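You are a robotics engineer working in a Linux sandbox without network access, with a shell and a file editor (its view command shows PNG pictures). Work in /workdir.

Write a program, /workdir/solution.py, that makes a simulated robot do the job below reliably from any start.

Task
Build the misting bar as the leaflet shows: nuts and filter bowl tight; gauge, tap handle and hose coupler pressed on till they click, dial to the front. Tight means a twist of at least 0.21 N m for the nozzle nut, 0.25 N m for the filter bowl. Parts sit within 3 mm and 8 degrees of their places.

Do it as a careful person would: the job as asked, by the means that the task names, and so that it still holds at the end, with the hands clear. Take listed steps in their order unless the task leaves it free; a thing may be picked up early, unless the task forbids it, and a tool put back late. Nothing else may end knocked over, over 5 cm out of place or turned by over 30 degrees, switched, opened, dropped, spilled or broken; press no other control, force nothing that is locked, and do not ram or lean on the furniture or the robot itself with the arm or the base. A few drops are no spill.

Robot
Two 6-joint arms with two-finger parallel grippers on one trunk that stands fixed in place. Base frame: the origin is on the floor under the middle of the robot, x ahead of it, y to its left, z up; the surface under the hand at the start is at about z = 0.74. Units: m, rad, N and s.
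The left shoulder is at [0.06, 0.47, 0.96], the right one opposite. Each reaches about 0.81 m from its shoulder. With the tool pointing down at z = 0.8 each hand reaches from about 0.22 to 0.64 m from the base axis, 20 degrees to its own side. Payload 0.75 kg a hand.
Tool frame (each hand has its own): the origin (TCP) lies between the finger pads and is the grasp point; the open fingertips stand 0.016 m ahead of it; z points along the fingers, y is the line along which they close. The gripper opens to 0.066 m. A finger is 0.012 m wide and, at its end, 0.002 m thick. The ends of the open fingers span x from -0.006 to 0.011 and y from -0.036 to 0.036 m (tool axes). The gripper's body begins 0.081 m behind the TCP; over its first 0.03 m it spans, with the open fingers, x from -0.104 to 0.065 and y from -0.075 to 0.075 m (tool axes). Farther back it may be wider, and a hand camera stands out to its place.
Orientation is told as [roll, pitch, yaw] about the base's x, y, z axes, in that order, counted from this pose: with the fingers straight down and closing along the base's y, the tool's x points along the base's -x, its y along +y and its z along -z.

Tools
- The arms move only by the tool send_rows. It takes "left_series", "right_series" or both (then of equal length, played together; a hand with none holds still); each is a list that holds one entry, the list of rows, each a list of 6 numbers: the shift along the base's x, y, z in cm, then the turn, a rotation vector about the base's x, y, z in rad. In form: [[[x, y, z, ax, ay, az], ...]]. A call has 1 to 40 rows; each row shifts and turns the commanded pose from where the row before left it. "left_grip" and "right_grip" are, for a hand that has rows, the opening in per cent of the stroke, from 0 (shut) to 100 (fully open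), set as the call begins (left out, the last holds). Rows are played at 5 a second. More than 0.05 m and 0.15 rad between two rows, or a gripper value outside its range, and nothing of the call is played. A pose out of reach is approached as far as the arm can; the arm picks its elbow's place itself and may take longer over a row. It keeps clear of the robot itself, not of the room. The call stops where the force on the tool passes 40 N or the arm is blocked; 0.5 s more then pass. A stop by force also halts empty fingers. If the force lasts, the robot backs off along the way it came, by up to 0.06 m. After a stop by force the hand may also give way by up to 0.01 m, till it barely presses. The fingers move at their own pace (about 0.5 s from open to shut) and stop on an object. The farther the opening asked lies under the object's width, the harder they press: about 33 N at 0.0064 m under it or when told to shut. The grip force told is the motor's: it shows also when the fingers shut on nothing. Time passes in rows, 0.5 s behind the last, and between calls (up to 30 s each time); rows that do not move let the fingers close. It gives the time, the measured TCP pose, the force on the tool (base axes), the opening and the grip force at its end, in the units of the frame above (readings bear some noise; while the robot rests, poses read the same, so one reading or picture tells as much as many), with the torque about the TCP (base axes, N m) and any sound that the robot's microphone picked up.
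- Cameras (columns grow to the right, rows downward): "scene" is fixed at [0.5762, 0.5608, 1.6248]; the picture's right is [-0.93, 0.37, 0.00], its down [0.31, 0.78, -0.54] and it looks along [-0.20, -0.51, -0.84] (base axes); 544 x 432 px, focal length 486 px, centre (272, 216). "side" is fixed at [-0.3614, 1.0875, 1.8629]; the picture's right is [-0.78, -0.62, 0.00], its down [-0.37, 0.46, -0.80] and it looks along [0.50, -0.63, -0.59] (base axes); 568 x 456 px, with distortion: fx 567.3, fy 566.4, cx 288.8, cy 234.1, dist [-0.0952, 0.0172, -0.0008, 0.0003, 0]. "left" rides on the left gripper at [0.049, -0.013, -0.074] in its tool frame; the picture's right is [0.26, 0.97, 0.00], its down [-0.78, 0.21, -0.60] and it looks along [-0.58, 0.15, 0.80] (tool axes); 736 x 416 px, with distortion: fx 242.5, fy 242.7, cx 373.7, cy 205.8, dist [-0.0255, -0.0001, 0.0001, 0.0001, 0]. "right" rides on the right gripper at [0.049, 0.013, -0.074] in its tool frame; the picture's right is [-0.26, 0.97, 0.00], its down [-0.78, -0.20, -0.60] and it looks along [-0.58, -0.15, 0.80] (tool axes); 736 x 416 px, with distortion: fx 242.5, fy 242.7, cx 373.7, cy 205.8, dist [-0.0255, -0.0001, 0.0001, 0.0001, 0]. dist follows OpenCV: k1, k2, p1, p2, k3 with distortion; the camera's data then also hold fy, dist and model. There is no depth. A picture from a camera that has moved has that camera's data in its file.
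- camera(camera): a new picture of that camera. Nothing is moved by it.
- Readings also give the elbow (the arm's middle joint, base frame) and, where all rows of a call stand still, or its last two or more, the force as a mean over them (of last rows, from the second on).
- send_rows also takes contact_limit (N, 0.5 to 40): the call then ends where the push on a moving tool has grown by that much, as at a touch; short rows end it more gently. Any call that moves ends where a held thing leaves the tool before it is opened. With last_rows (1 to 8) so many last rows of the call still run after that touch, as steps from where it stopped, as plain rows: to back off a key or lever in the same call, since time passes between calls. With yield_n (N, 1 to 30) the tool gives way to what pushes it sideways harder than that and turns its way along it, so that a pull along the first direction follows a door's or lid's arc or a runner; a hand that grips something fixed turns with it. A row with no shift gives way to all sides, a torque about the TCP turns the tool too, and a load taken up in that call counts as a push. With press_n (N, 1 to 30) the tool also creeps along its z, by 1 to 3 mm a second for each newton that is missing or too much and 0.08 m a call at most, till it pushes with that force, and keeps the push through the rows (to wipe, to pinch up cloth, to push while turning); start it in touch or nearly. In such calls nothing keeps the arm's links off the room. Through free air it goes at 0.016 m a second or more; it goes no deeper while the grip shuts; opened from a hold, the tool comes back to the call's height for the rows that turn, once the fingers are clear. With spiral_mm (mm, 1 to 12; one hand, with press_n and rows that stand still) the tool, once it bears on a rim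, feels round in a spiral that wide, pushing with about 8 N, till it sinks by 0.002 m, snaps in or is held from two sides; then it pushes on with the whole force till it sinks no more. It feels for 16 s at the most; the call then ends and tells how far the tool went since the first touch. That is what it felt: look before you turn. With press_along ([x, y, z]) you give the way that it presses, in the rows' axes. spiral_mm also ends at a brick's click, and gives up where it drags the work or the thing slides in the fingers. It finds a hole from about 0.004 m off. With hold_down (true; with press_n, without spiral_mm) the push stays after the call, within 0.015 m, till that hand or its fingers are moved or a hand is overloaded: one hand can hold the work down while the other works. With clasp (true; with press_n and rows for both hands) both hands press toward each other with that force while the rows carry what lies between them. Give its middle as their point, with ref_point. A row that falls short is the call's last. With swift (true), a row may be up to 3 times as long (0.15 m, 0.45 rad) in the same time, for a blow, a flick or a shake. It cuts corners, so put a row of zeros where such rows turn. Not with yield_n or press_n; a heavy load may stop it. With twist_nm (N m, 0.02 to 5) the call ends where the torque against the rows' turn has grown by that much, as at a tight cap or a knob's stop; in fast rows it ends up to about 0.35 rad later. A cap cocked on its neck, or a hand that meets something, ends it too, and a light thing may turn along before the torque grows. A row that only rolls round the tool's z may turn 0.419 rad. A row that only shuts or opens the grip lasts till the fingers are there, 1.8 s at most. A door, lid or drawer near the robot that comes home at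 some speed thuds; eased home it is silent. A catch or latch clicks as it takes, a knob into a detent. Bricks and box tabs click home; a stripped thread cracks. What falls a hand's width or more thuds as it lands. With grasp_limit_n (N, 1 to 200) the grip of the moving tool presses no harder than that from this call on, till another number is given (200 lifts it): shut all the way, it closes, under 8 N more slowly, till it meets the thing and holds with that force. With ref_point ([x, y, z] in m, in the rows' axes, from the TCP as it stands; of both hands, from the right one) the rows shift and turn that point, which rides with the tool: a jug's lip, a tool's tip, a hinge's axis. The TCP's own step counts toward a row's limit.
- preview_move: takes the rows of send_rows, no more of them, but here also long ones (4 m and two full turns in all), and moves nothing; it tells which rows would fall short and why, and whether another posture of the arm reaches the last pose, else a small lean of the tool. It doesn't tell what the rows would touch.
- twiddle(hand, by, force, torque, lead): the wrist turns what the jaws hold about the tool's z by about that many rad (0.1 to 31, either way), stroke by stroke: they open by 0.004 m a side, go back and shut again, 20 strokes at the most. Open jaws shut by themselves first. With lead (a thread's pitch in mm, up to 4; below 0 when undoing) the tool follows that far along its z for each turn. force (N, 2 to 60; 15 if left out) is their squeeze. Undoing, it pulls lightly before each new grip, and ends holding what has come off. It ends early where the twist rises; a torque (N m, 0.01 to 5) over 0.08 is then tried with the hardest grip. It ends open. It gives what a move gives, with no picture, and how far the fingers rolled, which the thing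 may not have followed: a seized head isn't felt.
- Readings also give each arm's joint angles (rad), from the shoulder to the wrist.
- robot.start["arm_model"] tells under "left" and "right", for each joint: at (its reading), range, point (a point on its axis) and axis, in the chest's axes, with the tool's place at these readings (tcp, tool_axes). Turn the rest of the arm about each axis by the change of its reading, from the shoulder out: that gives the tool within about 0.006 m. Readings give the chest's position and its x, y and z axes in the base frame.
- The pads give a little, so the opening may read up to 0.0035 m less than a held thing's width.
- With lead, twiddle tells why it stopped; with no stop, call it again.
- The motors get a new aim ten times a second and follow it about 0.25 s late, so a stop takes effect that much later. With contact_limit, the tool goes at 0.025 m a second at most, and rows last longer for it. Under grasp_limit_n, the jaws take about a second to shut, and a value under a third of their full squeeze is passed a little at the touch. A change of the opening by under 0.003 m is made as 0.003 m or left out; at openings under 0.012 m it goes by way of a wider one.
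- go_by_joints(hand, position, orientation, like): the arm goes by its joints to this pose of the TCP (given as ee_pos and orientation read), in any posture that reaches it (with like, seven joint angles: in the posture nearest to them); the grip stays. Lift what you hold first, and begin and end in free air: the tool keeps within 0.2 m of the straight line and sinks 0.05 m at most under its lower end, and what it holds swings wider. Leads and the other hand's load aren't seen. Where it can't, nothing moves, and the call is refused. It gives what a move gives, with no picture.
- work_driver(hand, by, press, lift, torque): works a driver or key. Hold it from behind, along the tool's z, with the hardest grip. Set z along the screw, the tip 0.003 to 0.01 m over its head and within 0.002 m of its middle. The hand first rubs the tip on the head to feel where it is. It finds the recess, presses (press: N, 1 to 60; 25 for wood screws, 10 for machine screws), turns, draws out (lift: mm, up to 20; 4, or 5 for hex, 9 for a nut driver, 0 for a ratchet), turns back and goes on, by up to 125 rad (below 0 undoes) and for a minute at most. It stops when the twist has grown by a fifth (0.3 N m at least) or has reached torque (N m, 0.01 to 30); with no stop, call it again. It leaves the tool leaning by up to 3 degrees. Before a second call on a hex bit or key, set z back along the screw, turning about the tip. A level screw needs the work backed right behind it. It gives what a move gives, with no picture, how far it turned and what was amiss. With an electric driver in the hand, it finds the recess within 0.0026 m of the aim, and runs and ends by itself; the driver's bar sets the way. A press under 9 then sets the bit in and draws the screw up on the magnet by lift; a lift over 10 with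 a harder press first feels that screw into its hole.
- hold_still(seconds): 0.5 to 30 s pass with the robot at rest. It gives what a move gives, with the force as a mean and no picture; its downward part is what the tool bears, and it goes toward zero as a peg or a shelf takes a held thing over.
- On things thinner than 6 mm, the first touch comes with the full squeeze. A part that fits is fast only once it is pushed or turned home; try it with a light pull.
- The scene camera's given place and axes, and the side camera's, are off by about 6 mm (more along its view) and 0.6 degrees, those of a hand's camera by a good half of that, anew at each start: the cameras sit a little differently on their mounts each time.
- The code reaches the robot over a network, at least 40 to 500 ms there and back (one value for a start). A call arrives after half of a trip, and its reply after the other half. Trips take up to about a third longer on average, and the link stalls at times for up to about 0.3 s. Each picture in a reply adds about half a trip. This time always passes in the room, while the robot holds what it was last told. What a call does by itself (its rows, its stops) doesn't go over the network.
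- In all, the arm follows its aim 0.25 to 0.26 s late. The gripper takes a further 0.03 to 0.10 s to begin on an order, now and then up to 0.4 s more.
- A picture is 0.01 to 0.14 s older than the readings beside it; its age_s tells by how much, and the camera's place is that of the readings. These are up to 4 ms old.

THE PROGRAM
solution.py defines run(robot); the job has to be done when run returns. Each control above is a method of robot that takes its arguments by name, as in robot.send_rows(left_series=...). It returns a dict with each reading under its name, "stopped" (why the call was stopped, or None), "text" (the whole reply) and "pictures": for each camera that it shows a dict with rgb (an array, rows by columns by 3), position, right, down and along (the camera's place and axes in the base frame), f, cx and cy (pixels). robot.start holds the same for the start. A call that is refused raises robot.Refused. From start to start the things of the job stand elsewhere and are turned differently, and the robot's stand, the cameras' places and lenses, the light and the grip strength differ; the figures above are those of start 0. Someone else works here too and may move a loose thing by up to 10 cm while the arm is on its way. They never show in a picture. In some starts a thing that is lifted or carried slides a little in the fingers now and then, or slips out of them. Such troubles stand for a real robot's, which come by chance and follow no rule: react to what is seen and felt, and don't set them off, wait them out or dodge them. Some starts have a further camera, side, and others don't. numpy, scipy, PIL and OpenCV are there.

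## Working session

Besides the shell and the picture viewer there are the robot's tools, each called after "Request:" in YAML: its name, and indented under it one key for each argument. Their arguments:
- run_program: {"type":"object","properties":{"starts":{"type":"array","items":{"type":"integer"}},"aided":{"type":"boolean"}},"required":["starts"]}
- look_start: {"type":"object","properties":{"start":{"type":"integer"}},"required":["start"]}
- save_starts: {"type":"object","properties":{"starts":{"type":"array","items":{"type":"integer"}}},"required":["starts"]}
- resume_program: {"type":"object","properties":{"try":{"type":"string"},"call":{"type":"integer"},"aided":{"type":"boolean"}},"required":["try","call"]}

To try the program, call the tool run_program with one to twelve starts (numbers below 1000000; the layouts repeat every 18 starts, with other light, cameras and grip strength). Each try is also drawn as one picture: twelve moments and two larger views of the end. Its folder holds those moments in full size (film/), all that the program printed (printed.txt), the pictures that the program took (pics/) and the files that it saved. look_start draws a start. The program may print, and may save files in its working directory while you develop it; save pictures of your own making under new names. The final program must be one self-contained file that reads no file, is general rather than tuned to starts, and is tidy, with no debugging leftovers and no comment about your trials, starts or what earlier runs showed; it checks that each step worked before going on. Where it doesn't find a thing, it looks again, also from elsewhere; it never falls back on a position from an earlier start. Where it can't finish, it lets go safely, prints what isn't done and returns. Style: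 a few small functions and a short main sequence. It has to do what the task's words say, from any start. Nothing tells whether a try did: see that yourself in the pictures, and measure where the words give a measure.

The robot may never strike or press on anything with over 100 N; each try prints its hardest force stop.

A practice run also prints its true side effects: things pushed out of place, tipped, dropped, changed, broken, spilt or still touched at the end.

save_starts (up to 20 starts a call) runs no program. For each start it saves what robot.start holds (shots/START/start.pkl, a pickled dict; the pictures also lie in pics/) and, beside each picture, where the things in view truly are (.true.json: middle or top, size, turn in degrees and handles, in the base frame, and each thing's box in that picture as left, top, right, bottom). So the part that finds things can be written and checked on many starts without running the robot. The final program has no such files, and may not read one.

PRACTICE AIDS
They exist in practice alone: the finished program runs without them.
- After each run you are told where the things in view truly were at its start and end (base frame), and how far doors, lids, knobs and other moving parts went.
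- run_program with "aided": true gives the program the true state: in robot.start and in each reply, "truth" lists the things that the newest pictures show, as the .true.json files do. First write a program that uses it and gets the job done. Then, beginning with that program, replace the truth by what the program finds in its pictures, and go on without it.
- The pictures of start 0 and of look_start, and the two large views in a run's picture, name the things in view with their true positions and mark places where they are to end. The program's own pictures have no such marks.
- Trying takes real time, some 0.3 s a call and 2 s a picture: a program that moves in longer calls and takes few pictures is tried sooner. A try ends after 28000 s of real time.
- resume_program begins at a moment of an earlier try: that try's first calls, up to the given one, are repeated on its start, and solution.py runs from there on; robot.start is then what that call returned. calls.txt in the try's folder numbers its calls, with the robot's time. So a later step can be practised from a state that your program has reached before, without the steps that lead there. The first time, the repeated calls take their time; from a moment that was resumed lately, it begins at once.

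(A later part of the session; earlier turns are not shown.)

```bash
cd /workdir; cat src/d_arm.py src/e_find.py src/f_move.py
```

```text
# ---------------------------------------------------------------- an arm: calibration and motion

BENCH_GUESS = pose(p=(0.495, -0.03, 0.748))
ERROR_SD = np.r_[.02, .02, .02, .05, .05, .07, .08, .1, .005, .012, .012, .12, [.5 * MM] * 3, [.003] * 3]
LOOK_NOISE = np.linalg.inv(spread(0.35 * MM, 0.0015))


def screws(points, axes, at):
    """The twists at a point that turns about these axes give."""
    return np.c_[np.cross(axes, at - points), axes].T


class Calibration:
    """Joint offsets, the bench's place and the tool's offset, fitted to where the camera saw itself."""

    def __init__(self, hand):
        self.hand, self.mount = hand, MOUNT[hand]
        self.x, self.covariance, self.sightings = np.zeros(18), np.diag(ERROR_SD ** 2), []

    def frames(self):
        return twist(self.x[6:12], np.zeros(3)) @ inv(BENCH_GUESS), twist(self.x[12:], np.zeros(3))

    def true(self, read):
        """The tool's true pose on the bench for a pose as the robot reads it."""
        base, tool = self.frames()
        return base @ forward(self.hand, inverse(self.hand, read) + self.x[:6])[0] @ tool

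    def joints(self, M):
        """The joint readings at which the tool truly has the pose M."""
        base, tool = self.frames()
        return inverse(self.hand, inv(base) @ M @ inv(tool)) - self.x[:6]

    def read(self, M):
        return forward(self.hand, self.joints(M))[0]

    def camera(self, read):
        """The camera's pose and its derivatives by the calibration's numbers."""
        base, tool = self.frames()
        M, points, axes = forward(self.hand, inverse(self.hand, read) + self.x[:6])
        M = base @ M @ tool
        C, still = M @ self.mount, np.zeros((3, 3))
        return C, np.c_[screws(apply(base, points), axes @ base[:3, :3].T, C[:3, 3]),
                        np.r_[np.eye(3), still], screws(self.x[6:9], np.eye(3), C[:3, 3]),
                        np.r_[M[:3, :3], still], screws(M[:3, 3], M[:3, :3].T, C[:3, 3])]

    def learn(self, read, C, information):
        self.sightings.append((read, C, np.linalg.inv(np.linalg.inv(information + np.eye(6)) + LOOK_NOISE)))
        for _ in range(5 if len(self.sightings) < 6 else 1):
            H, g = np.diag(ERROR_SD ** -2), -self.x / ERROR_SD ** 2
            for read, C, W in self.sightings:
                expected, A = self.camera(read)
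                r = offset(C, expected)
                W = W / (1 + r @ W @ r / 40 * (len(self.sightings) >= 6))
                H, g = H + A.T @ W @ A, g + A.T @ W @ r
            self.covariance = np.linalg.inv(H)
            self.x = self.x + self.covariance @ g

    def place(self, view, read, shape, others=None):
        """Sets the view's camera pose from the bench in its picture and learns from it; tells whether it could."""
        expected, A = self.camera(read)
        doubt = 2 * A @ self.covariance @ A.T + 2 * LOOK_NOISE
        blur = np.sqrt(np.trace(doubt[:3, :3]) / 0.2 ** 2 + np.trace(doubt[3:, 3:])) * view.lens['f']
        view.C, tries = expected, []
        spans = (20, 14, 9, 5, 3, 3) if blur > 5 else (5, 3, 3)
        prior = spread(0.02, 0.06) if blur > 40 else np.linalg.inv(doubt)
        for view.C in find_bench(view, shape) if blur > 40 else [expected]:
            motion, information, share, met = align(
                [view], lambda v, m: v.edges(shape.at(m), others and others.at(m)), view.C[:3, 3], prior, spans)
            tries.append((share * (met > (150 if blur > 5 else 40)), inv(motion) @ view.C, information))
        share, C, information = max(tries, key=lambda entry: entry[0])
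        view.C, view.share, view.blur = (C if share > 0.5 else expected), share, blur
        if share > 0.5:
            self.learn(read, C, information)
        return share > 0.5


# ---------------------------------------------------------------- finding parts

def misfit(seen, due, darkest=0.55):
    """From 0 to 1, how unlike the colour due a colour is, whatever the light on it."""
    light, light_due = seen.mean(-1), due.mean(-1)
    hue, hue_due = seen - light[..., None], due - light_due[..., None]
    k = np.clip((hue * hue_due).sum(-1) / ((hue_due ** 2).sum(-1) + 1), 0.85 * darkest, 1.6)[..., None]
    off_hue = norm(hue - k * hue_due) / (4 + 0.07 * light + 0.18 * norm(k * hue_due))
    off_light = (light - np.clip(light, darkest * light_due, 1.3 * light_due + 12)) / (8 + 0.08 * light)
    return 1 - np.exp(-off_hue ** 2 - off_light ** 2)


class Patch:
    """A square of a view round a point, to compare with shapes drawn there."""
    SIZE = 45

    def __init__(self, view, centre, radius, scene):
        self.eye = view.C[:3, 3]
        across = unit(np.cross(centre - self.eye, view.C[:3, 0]))
        self.axes = np.array([across, unit(np.cross(centre - self.eye, across))])
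        self.cell = radius / (self.SIZE // 2)
        X = centre + (np.indices((self.SIZE, self.SIZE))[::-1].reshape(2, -1).T * self.cell - radius) @ self.axes
        self.rays, self.seen = unit(X - self.eye), view.sample(view.rgb, view.pixels(X))
        self.free = view.shows(view.pixels(X))
        who, self.far, N = scene.cast(self.eye, self.rays)
        self.plain, self.gains = np.where(who >= 0, misfit(self.seen, shade(scene, who, N), 0.5), 0.8), {}

    def compare(self, shape):
        """How much better the shape explains the pixels, how many it explains, and how many it covers."""
        who, far, N = shape.cast(self.eye, self.rays)
        front = (far < self.far) & self.free
        wrong = misfit(self.seen[front], shade(shape, who[front], N[front]))
        return np.array([(self.plain[front] - wrong).sum(), (1 - wrong).sum(), front.sum()])

    def slide(self, shape, shifts):
        """Roughly how much better the shape explains the pixels at each of these shifts."""
        who, far, _ = shape.cast(self.eye, self.rays)
        total, square = 0, (self.SIZE, self.SIZE)
        for rgb in set(map(tuple, shape.rgb)):
            if rgb not in self.gains:
                gain = (self.plain - misfit(self.seen, np.array(rgb), 0.45)) * self.free
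                self.gains[rgb] = gain.reshape(square).astype(np.float32)
            stencil = ((far < self.far) & (shape.rgb == rgb).all(1)[who]).reshape(square).astype(np.float32)
            total = total + cv2.filter2D(self.gains[rgb], -1, stencil, borderType=cv2.BORDER_CONSTANT)
        return View.sample(total, shifts @ self.axes.T / self.cell + self.SIZE // 2)


def blobs(view, kind, scene):
    """Points on the table under the patches of a kind's colour that the scene does not explain."""
    rgb, eye = view.rgb[::2, ::2], view.C[:3, 3]
    mask = (misfit(rgb, np.array(kind.colour, np.float32), 0.4) < 0.5) & (view.free[::2, ::2] > 0)
    rays = view.rays(np.argwhere(mask)[:, ::-1] * 2.)
    X = eye + rays * (kind.key_height - eye[2]) / np.minimum(rays[:, 2:], -0.01)
    keep = (norm(X - eye) < 0.42) & on_table(X)
    who, _, N = scene.cast(eye, rays[keep])
    keep[keep] = (who >= 0) & (misfit(rgb[mask][keep], shade(scene, who, N), 0.5) > 0.6)
    mask[mask] = keep
    mask = cv2.morphologyEx(mask.astype(np.uint8), cv2.MORPH_OPEN, np.ones((2, 2), np.uint8))
    _, _, stats, middles = cv2.connectedComponentsWithStats(mask)
    rays = view.rays(middles[1:] * 2 - 1)
    far = (kind.key_height - eye[2]) / np.minimum(rays[:, 2], -0.01)
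    area = stats[1:, 4] * (2 * far / view.lens['f']) ** 2
    return [(a, point) for a, point in zip(area, eye + rays * far[:, None]) if a > 25 * MM ** 2]


def refine(kind, M, views, scene, prior, spans=(6, 4, 3, 3, 2)):
    """The part's pose fitted to its edges in the views, and the share of them that was met."""
    motion, _, share, _ = align(views, lambda v, m: v.edges(kind.shape.at(m @ M), scene, 0.012),
                                apply(M, kind.middle), prior, spans)
    return motion @ M, share


def nearby(scene, point, reach=0.07):
    """The solids that may show round a point."""
    return Shape([s for s, near in zip(scene.solids, norm(scene.pose[:, :3, 3] - point) < scene.radius + reach) if near])


def on_table(X):
    return (np.abs(X[..., 0] + 0.04) < 0.21) & (np.abs(X[..., 1]) < 0.59)


def ground(X):
    """The height of the mat or the table under points."""
    return np.where((np.abs(X[..., 0] + 0.05) < 0.17) & (np.abs(X[..., 1]) < 0.44), 0, TABLE_Z * MM)


def seeing(views, point, most=4):
    """The nearest views that show a point."""
    near = [v for v in views if v.shows(v.pixels(point)) and norm(v.C[:3, 3] - point) < 0.45]
    return sorted(near, key=lambda v: norm(v.C[:3, 3] - point))[:most]


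def resting_poses(kind, point, patches, scene):
    """For each way in which a part can rest, the few poses near a point that suit the patches' colours best."""
    steps = np.linspace(-0.7, 0.7, 21) * kind.extent
    eye = point * [1, 1, 0] + 5 * UP
    floor = point * [1, 1, 0] + np.stack(np.meshgrid(steps, steps, [0]), -1).reshape(-1, 3)
    top = eye[2] - scene.cast(eye, unit(floor - eye))[1]
    floor[:, 2] = np.where(np.abs(top) < 0.025, top, ground(floor))
    places = np.r_[floor, np.minimum(floor, [1, 1, 3.5 * MM])]
    guesses = []
    for R, height in kind.rests:
        centre = np.r_[point[:2], height]
        shape = kind.shape.at(pose(R, centre - R @ kind.middle))
        gains = sum(patch.slide(shape, places + UP * height - centre) for patch in patches)
        guesses.append((gains.max(), pose(R, places[gains.argmax()] + UP * height - R @ kind.middle)))
    chosen = []
    for _, M in sorted(guesses, key=lambda guess: -guess[0]):
        alike = [other for other in chosen if abs(M[2, 2] - other[2, 2]) + abs(M[2, 0] - other[2, 0]) < 0.01]
        if len(alike) < 3 and all(kind.turn_between(M, other) > 0.5 for other in alike):
            chosen.append(M)
    return chosen


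def recognise(kind, point, views, scene):
    """The poses near a point in which the views show a part of this kind, each as (merit, kind, pose)."""
    scene, views, found = nearby(scene, point), seeing(views, point), []
    patches = [Patch(v, point, 1.7 * kind.extent, scene) for v in views]

    def colours(M):
        gain, good, covered = sum(patch.compare(kind.shape.at(M)) for patch in patches)
        return gain / len(patches) * (patches[0].cell / MM) ** 2, good / (covered + 5)

    for M in resting_poses(kind, point, patches, scene) if views else []:
        if colours(M)[1] > 0.4:
            tilt = 0.005 if abs(M[2, 2]) > 0.99 else 0.15
            M, share = refine(kind, M, views, scene, spread(3 * MM, [tilt, tilt, 0.2]))
            gain, match = colours(M)
            if share > 0.42 and match > 0.55 and gain > 80 and on_table(M[:3, 3]):
                found.append((gain * share, kind, M))
    return found


def detect(kind, views, scene):
    """The parts of a kind that the views may show on the table, each as (merit, kind, pose)."""
    found, tried = [], []
    for _, point in sorted((blob for v in views for blob in blobs(v, kind, scene)), key=lambda blob: -blob[0]):
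        if all(norm((point - other)[:2]) > 0.6 * kind.extent for other in tried):
            here = recognise(kind, point, views, scene)
            found += here
            tried += [point] + [apply(M, kind.middle) for _, _, M in here]
    return found


# ---------------------------------------------------------------- moving an arm

REACH = 0.596
PLAY, PLAY_BY_LOAD = np.array([2.2, 2.2, 6.5, 2.3, 2.8, 1.8]) * 1e-3, np.array([0, 0.028, 0, 0, 0, 0])
SAG = np.array([0, 0.044, 0.025, 0.03, 0.03, 0])
STIFFNESS = np.array([350., 480., 300., 150., 150., 8.])
MOST_BIAS = np.array([0.015, 0.025, 0.03, 0.03, 0.03, 0.06])
CRUISE = 0.17
TRUNK_FRONT, TRUNK_TOP = 0.165, 1.0


class Setback(Exception):
    """A move or a check did not come off; the step is begun again."""


def reading(reply, hand):
    roll, pitch, yaw = reply[hand + '_orientation']
    return pose(rz(yaw) @ ry(pitch) @ rx(roll) @ DOWN, reply[hand + '_ee_pos'])


def give(hand, q):
    """How far each joint sags from its aim, and how far it trails it through friction."""
    M, points, axes = forward(hand, q)
    masses = np.array([points[2], points[3], points[3] + 0.1 * M[:3, 2]])
    shares = np.array([[0, 0, 0], [.25, .25, .5], [0, .35, .65], [0, 0, 1], [0, 0, 1], [0, 0, 0]])
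    load = (np.cross(shares @ masses - points, -UP) * axes).sum(1)
    return SAG * load, PLAY + PLAY_BY_LOAD * np.abs(load)


def bearing(hand, q):
    """How far each joint's aim must lead for the fingertips to push straight down with one newton."""
    M, points, axes = forward(hand, q)
    return -np.cross(axes, apply(M, PINCH) - points)[:, 2] / STIFFNESS


def between(A, B, step, turn):
    """Evenly spaced poses after A up to B."""
    d = offset(B, A)
    n = int(max(norm(d[:3]) / step, norm(d[3:]) / turn)) + 1
    return [twist(d * k / n, A[:3, 3]) @ A for k in range(1, n + 1)]


class Arm:
    """One arm with its gripper and camera. Poses given to it are true poses on the bench."""

    def __init__(self, robot, hand):
        self.robot, self.hand, self.calibration = robot, hand, Calibration(hand)
        self.clicked, self.parked, self.taken_at = False, False, None
        self.note(robot.start)
        self.start_afresh()
        self.aim = pose(DOWN, self.aim[:3, 3])

    def note(self, reply):
        self.reply, self.read = reply, reading(reply, self.hand)
        self.width = reply[self.hand + '_grip_width']
        self.force = np.array(reply.get(self.hand + '_mean force', reply[self.hand + '_contact_force']))
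        self.torque = np.array(reply[self.hand + '_ft_torque'])
        self.clicked |= any(sound in str(reply.get('heard')) for sound in ('snap', 'click'))

    def start_afresh(self):
        """Takes the commanded pose to be the one that holds the hand where it is."""
        self.due, self.trail, self.bias, self.doubt = inverse(self.hand, self.read), np.zeros(6), np.zeros(6), np.full(6, 3.)
        self.goal = self.read  # DEV
        self.aim = forward(self.hand, self.due - give(self.hand, self.due)[0])[0]

    @property
    def pose(self):
        return self.calibration.true(self.read)

    def wrist(self, M):
        """The wrist's place from the shoulder, in the bench's axes."""
        return M[:3, 3] - HAND * M[:3, 2] - apply(self.calibration.frames()[0], shoulder(self.hand))

    def strain(self, M):
        """How awkward a tool pose is for the arm; infinite where it cannot take it."""
        q, reach = self.calibration.joints(M), norm(self.wrist(M))
        room = np.minimum(q - JOINT_LOW, JOINT_HIGH - q).min()
        if reach > REACH or room < 0:
            return np.inf
        body = apply(inv(self.calibration.frames()[0]) @ M, PALM)
        if ((body[:, 0] < TRUNK_FRONT) & (body[:, 2] < TRUNK_TOP)).any():
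            return np.inf
        return (max(reach - 0.56, 0) / 0.03) ** 2 + (max(0.3 - room, 0) / 0.2) ** 2 + 0.3 * q[3] ** 2 + 0.05 * q[5] ** 2

    def within_reach(self, M):
        """The pose, drawn level toward the shoulder as far as needed."""
        w = self.wrist(M)
        most = np.sqrt(max(REACH ** 2 - w[2] ** 2, 0.01))
        return shifted(M, np.r_[w[:2] * min(most / norm(w[:2]) - 1, 0), 0])

    def rows_to(self, target, last, push):
        """Rows to a pose as the robot reads it, allowing for the joints' sag and friction."""
        start, rows = forward(self.hand, self.due)[0], []
        self.goal = target  # DEV
        way = [start] + between(start, target, 0.035, 0.125)
        if last and norm(offset(way[-1], way[-2])[:3]) > 12 * MM:
            way[-1:-1] = [twist(offset(way[-1], way[-2]) * t, way[-2][:3, 3]) @ way[-2] for t in (0.55, 0.85)]
        for M in way[1:]:
            q = inverse(self.hand, M)
            (sag, play), lead = give(self.hand, q), push * bearing(self.hand, q)
            self.due, self.trail = q, np.clip((q - self.due + 0.4 * lead) / (0.15 * play), -1, 1)
            aim = forward(self.hand, q - sag + self.trail * play + self.bias + lead)[0]
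            for step in between(self.aim, aim, 0.049, 0.148):
                d = offset(step, self.aim).round(4)
                self.aim = twist(d, self.aim[:3, 3]) @ self.aim
                rows.append([float(v) for v in np.r_[(d[:3] * 100).round(2), d[3:]]])
        return rows

    def trim(self):
        """Makes later aims allow for what the joints that have just moved miss their angles by."""
        gain = self.doubt / (self.doubt + 1) * (np.abs(self.trail) == 1)
        self.bias = np.clip(self.bias + gain * (self.due - inverse(self.hand, self.read)), -MOST_BIAS, MOST_BIAS)
        self.doubt = (1 - gain) * self.doubt + 0.08 * (gain > 0)

    def attempt(self, *poses, opening=None, rest=0, push=0, **options):
        """Goes through the poses, pushing down with so many newtons; tells whether it was not stopped."""
        self.due, self.parked = inverse(self.hand, self.read), False
        rows = sum((self.rows_to(self.calibration.read(M), M is poses[-1], push) for M in poses), []) + [[0.] * 6] * rest
        if opening is not None:
            options[self.hand + '_grip'] = float(np.clip(opening / STROKE * 100, 0, 100))
        for first in range(0, len(rows), 40):
            self.note(self.robot.send_rows(**{self.hand + '_series': [rows[first:first + 40]]}, **options))
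            trace(self, len(rows), push)  # DEV
            if self.reply['stopped'] or 'now the measured one' in self.reply['text']:
                self.start_afresh()
                return False
        if poses and not push and self.force[2] < 4:
            self.trim()
        return True

    def move(self, *poses, **options):
        if not self.attempt(*poses, **options):
            raise Setback(f"the {self.hand} arm was stopped: {self.reply['stopped']}")

    def error(self, M, point=PINCH):
        now = self.pose
        return np.r_[apply(M, point) - apply(now, point), rotvec(M[:3, :3] @ now[:3, :3].T)]

    def settle(self, M, within=1.2 * MM, tries=4):
        """Goes to a pose in free air, again and again till the hand is there."""
        for _ in range(tries):
            self.move(M)
            d = self.error(M)
            if (norm(d[:3] * [1, 1, 0.4]) < within and norm(d[3:]) < 0.02) or self.force[2] > 9:
                break
        if norm(d[:3] * [1, 1, 0.6]) > 6 * MM:
            raise Setback(f'the {self.hand} hand does not get to its place')

    def sink(self, M, depth, step=3 * MM):
        """Goes down from a pose in steps till the hand meets something; returns the way that is left."""
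        lowest = apply(M, PINCH)[2] - depth
        for down in np.linspace(0, depth + 2 * MM, int(depth / step) + 3)[1:]:
            self.move(shifted(M, -UP * down), rest=2)
            lag = -self.error(shifted(M, -UP * down))[2]
            if self.force[2] > 7 or lag > 6 * MM or (self.force[2] > 4 and lag > 1.5 * MM):
                break
            if apply(self.pose, PINCH)[2] < lowest + 0.5 * MM:
                break
        return apply(self.pose, PINCH)[2] - lowest

    def rise(self, height):
        self.move(self.within_reach(shifted(self.pose, UP * height)), rest=1)

    def travel(self, M, **options):
        """Goes up, across and down to a pose."""
        ends = [self.within_reach(shifted(P, UP * max(CRUISE - P[2, 3], 0))) for P in (self.pose, M)]
        q0, q1 = (self.calibration.joints(P) for P in ends)
        n = int(max(norm(ends[1][:3, 3] - ends[0][:3, 3]) / 0.03, np.abs(q1 - q0).max() / 0.1)) + 2
        across = [self.within_reach(pose(self.calibration.true(forward(self.hand, q0 + t * (q1 - q0))[0])[:3, :3],
                                         (1 - t) * ends[0][:3, 3] + t * ends[1][:3, 3])) for t in np.linspace(0, 1, n)]
        self.move(*across, M, rest=1, **options)

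    def park(self):
        if not self.parked:
            self.travel(self.calibration.true(pose(DOWN, [0.31, 0.55 * SIDE[self.hand], 1.03])), opening=STROKE)
            self.parked = True

    def grip(self, opening):
        self.move(opening=opening, rest=2)

    def picture(self):
        return self.robot.camera(camera=self.hand)['pictures'][self.hand]

    def view(self, picture, read, opening):
        """A picture of the hand's camera as a view from where the calibration puts it."""
        view = View(picture, self.calibration.camera(read)[0])
        view.hide_fingers(self.calibration.mount, opening)
        return view

    def viewpoint(self, point, heading, tilt):
        """The tool pose that has a point in clear view, from a heading and with a forward tilt."""
        R = rz(heading * SIDE[self.hand]) @ ry(-tilt) @ DOWN
        sight = unit(np.array([-0.24, 0.08 * SIDE[self.hand], 0.96]))
        return self.within_reach(pose(R, point - R @ (sight * 0.27 + self.calibration.mount[:3, 3])))
```

```bash
cd /workdir; cat src/g_plan.py src/h_bench.py
```

```text
# ---------------------------------------------------------------- choosing grasps

def clearance(M, opening, obstacles):
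    """How far the hand keeps from the obstacles; its bulk counts as nearer than the fingertips."""
    tips = np.concatenate(both_fingers(FINGER_TIP, opening))
    bulk = np.concatenate(both_fingers(FINGER_ROOT, opening) + [PALM])
    return min(obstacles.distance(apply(M, tips), 6 * MM), obstacles.distance(apply(M, bulk), 12 * MM) - 6 * MM)


def hand_cost(arm, M, opening, obstacles, way):
    """The cost of the hand's coming to a pose from a point that lies `way` off it."""
    cost = arm.strain(M) + 1.5 * angle(M[:3, 2], -UP) ** 2
    if cost < np.inf:
        cost += 0.5 * arm.strain(shifted(M, way))
    if cost < np.inf:
        room = min(clearance(shifted(M, t * way), opening, obstacles) for t in (0, 0.5, 1))
        cost += ((6 * MM - room) / (3.5 * MM)) ** 2 if room > 0.3 * MM else np.inf
    return cost


def best_spin(arm, kind, M, grasp, obstacles, taking):
    """The cost of taking a part from a pose, or of putting it there, and that pose in its best spin."""
    options = [(np.inf, M)]
    for spun in M @ kind.spins:
        P = spun @ grasp.G
        if P[2, 2] < -0.4 and abs(P[2, 1]) < 0.3:
            P, way = (P, -0.04 * P[:3, 2]) if taking else (shifted(P, UP * 3 * MM), 0.04 * UP)
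            options.append((hand_cost(arm, P, grasp.opening, obstacles, way) + 20 * P[2, 1] ** 2, spun))
    return min(options, key=lambda option: option[0])


def usable(arms, kind, M, obstacles, taking, among=None):
    """For each arm and grasp that will do at a pose of the part, the cost and the pose in its best spin."""
    pairs = among if among is not None else [(arm, grasp) for arm in arms for grasp in kind.grasps]
    costs = {(arm, grasp): best_spin(arm, kind, M, grasp, obstacles, taking) for arm, grasp in pairs}
    return {pair: entry for pair, entry in costs.items() if entry[0] < np.inf}


def cheapest(takes, puts):
    """The cheapest (cost, arm, grasp, pose from, pose to) that both ends allow."""
    return min([(takes[pair][0] + puts[pair][0] + pair[1].price, *pair, takes[pair][1], puts[pair][1])
                for pair in takes if pair in puts], key=lambda move: move[0], default=(np.inf,))


def resting_places(kind, bench):
    """Poses in which a part may be set down: on free spots of the mat's front, or in its holder."""
    things, places = Shape(bench.scene().solids[2:]), []
    for middle in 0.15, 0, -0.15:
        spots = [np.array([x, middle + y, 0]) for x in (-0.16, -0.11) for y in (0, -0.04, 0.04)]
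        room, spot = max(((things.distance(spot[None], 0.075), spot) for spot in spots), key=lambda entry: entry[0])
        if room > kind.extent + 0.02:
            places += [pose(R, spot + UP * height - R @ kind.middle) for R, height in kind.stands]
    return places + kind.holders


def handiest(arms, poses, opening, obstacles):
    """The arm and the pose, of (price, pose) pairs, in which a hand best comes down on something."""
    options = [(price + hand_cost(arm, P, opening, obstacles, 0.03 * UP) + 0.3 * arm.parked, arm, P)
               for arm in arms for price, P in poses]
    cost, arm, P = min(options, key=lambda option: option[0])
    if cost == np.inf:
        raise Setback('no hand gets at the part')
    return arm, P


def strokes(arms, centre, opening, obstacles):
    """The arm, lean and range of yaws that turn a thing about its upright axis in the longest strokes."""
    options, yaws = [], np.arange(-2 * np.pi, 2 * np.pi, np.pi / 30)
    for arm in arms:
        for lean in np.r_[LEANS[:7], -LEANS[1:7]]:
            poses = [pinching(centre, lean, yaw) for yaw in yaws[:60]]
            fit = [hand_cost(arm, P, opening, obstacles, 0.02 * UP) - 1.5 * lean ** 2 < 3 for P in poses] * 2
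            joints, first = [arm.calibration.joints(P) for P in poses] * 2, 0
            for k in range(len(yaws)):
                if not fit[k] or not fit[k - 1] or np.abs(joints[k] - joints[k - 1]).max() > 0.6:
                    first = k
                elif yaws[k] - yaws[first] < 4.9:
                    options.append((np.log(yaws[k] - yaws[first] + 0.01) - 1.2 * abs(lean) - 0.2 * arm.parked,
                                    arm, lean, yaws[k], yaws[first]))
    if not options:
        raise Setback('no arm can turn the part')
    return max(options, key=lambda option: option[0])[1:]


# ---------------------------------------------------------------- what is known of the bench

class Part:
    def __init__(self, kind, M):
        self.kind, self.pose, self.fitted = kind, kind.levelled(M), False

    @property
    def middle(self):
        return apply(self.pose, self.kind.middle)

    def covers(self, points):
        return norm(points.mean(0) - self.middle) < 0.012 or self.kind.shape.at(self.pose).distance(points) < 0


def grounded(kind, M):
    """The pose let down, or raised, onto the open mat or table if it is nearly on it."""
    X = apply(M, kind.hull)
    gap = (X[:, 2] - ground(X)).min()
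    bare = FIXTURES.cast(apply(M, kind.middle) + UP, -UP[None])[0][0] < 2
    return shifted(M, -UP * gap * (bare and abs(gap) < 4 * MM))


def settled(kind, M):
    """The pose into which a part falls when it is let go on its foot's edge."""
    return grounded(kind, pose(rot(np.cross(M[:3, 2], UP)) @ M[:3, :3], M[:3, 3])) if M[2, 2] > 0.9 else M


class Bench:
    """The two arms, the manifold's pose and the parts that have been found."""

    def __init__(self, robot):
        self.arms = [Arm(robot, hand) for hand in SIDE]
        self.bar, self.bands, self.parts, self.in_doubt = np.eye(4), [WHITE] * 4, [], None

    def manifold(self, motion=np.eye(4)):
        return manifold(self.bands).at(motion @ self.bar)

    def things(self, but=None):
        shapes = [part.kind.shape.at(part.pose) for part in self.parts if part is not but]
        return Shape(sum((shape.solids for shape in shapes), [])) if shapes else None

    def scene(self, but=None):
        return FIXTURES + self.manifold() + self.things(but)

    def loose(self, kind):
        return [part for part in self.parts if part.kind is kind and not part.fitted]

    def use(self, arm):
        """Gets the other arm out of this one's way."""
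        for other in self.arms:
            if other is not arm:
                other.park()

    def look(self, arm):
        """A new view from a hand; the manifold, which can slide, and the arm's calibration follow it."""
        view, things = arm.view(arm.picture(), arm.read, arm.width), self.things()
        centre = apply(self.bar, [0, np.clip(arm.pose[1, 3], -0.2, 0.2), 0.03])
        motion, _, share, met = align([view], lambda v, m: v.edges(self.manifold(m), FIXTURES + things), centre,
                                      spread([4 * MM, 4 * MM, 1e-5], [1e-5, 1e-5, 0.02]), (16, 10, 6, 4, 3, 3))
        if share > 0.45 and met > 60:
            self.bar = motion @ self.bar
            for part in self.parts:
                part.pose = motion @ part.pose if part.fitted else part.pose
        arm.calibration.place(view, arm.read, FIXTURES + self.manifold(), things)
        note_look(self, arm, view, share, met)  # DEV
        return view

    def survey(self, arm):
        """Calibrates an arm and its camera on five views of its side of the bench."""
        side, shots = SIDE[arm.hand], []
        self.use(arm)
        for x, y, heading, tilt in ((-.05, .12, -.5, -.15), (-.12, .33, .6, -.1), (.03, .35, -.6, .1),
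                                    (-.06, .42, -1.3, 0), (-.06, .3, 1.4, 0)):
            arm.travel(arm.viewpoint(np.array([x, y * side, 0]), heading, tilt), opening=STROKE)
            shots.append((arm.picture(), arm.read, arm.width))
            if not arm.calibration.sightings:
                arm.calibration.place(arm.view(*shots[-1]), arm.read, self.scene())
        arm.calibration = Calibration(arm.hand)
        arm.calibration.mount = find_mount([(picture, opening) for picture, _, opening in shots], arm.hand)
        views = []
        for shot in shots:
            view = arm.view(*shot)
            views += [view] * int(arm.calibration.place(view, shot[1], self.scene()))
        log('survey', arm.hand, [round(v.share, 2) for v in views], np.degrees(arm.calibration.x[:6]).round(1))  # DEV
        return views

    def read_bands(self, views):
        """Reads the colours of the outlets' bands, which tell the nozzles that go there."""
        def likeness(y, rgb):
            band, centre = Shape(turned(rgb, (39.1, 27.8), (46.1, 27.8), at=(0, y, 0))), np.array([0, y, 42.6]) * MM
            return sum(Patch(v, centre, 0.02, self.scene()).compare(band)[1] for v in seeing(views, centre))

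        self.bands = [max(NOZZLES, key=lambda rgb: likeness(y, rgb)) for y in OUTLET_Y]

    def spot(self, kinds, views):
        """Takes the parts of these kinds that the views show, and that are not known yet, onto the list."""
        scene = self.scene()
        found = [entry for kind in kinds for entry in detect(kind, views, scene)]
        for merit, kind, M in sorted(found, key=lambda entry: -entry[0]):
            core = apply(M, (kind.hull + kind.middle) / 2)
            if self.manifold().distance(core) > -2 * MM and not any(part.covers(core) for part in self.parts):
                self.parts.append(Part(kind, grounded(kind, M)))
                log('found', kind.name, round(merit), show(self.parts[-1].pose))  # DEV

    def inspect(self, place):
        """Two views of a place on the bench, from different sides."""
        arm, views = self.arms[int(place[1] < 0)], []
        self.use(arm)
        for heading in -0.7, 0.5:
            poses = [arm.viewpoint(place, heading, tilt) for tilt in (0.05, -0.2, 0.3)]
            arm.travel(next((M for M in poses if arm.strain(M) < np.inf), poses[0]), opening=STROKE)
            views.append(self.look(arm))
        return views

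    def search(self, kind, near):
        """Looks all over the table, from a place outward, till a loose part of a kind shows."""
        places = [np.array([x, y, 0]) for y in (0.4, 0.14, -0.14, -0.4) for x in (-0.14, 0.06)]
        for place in sorted(places, key=lambda place: norm(place - near)):
            self.spot([kind], self.inspect(place))
            if self.loose(kind):
                return
        raise Setback(f'no {kind.name} is to be seen')

    def check(self, part, views, prior, spans=(8, 6, 4, 3, 2)):
        """Fits a part's pose to the views; returns it, and the share of its edges that shows if its colours do."""
        scene = nearby(self.scene(part), part.middle)
        M, share = refine(part.kind, part.pose, views, scene, prior, spans)
        gain, good, covered = sum(Patch(v, apply(M, part.kind.middle), 1.2 * part.kind.extent, scene)
                                  .compare(part.kind.shape.at(M)) for v in views)
        note_fit(part, M, views[-1], scene, share, gain / (covered + 5), good / (covered + 5))  # DEV
        return M, share * (share > 0.25 and good > 0.35 * covered and gain > -0.08 * covered)
```

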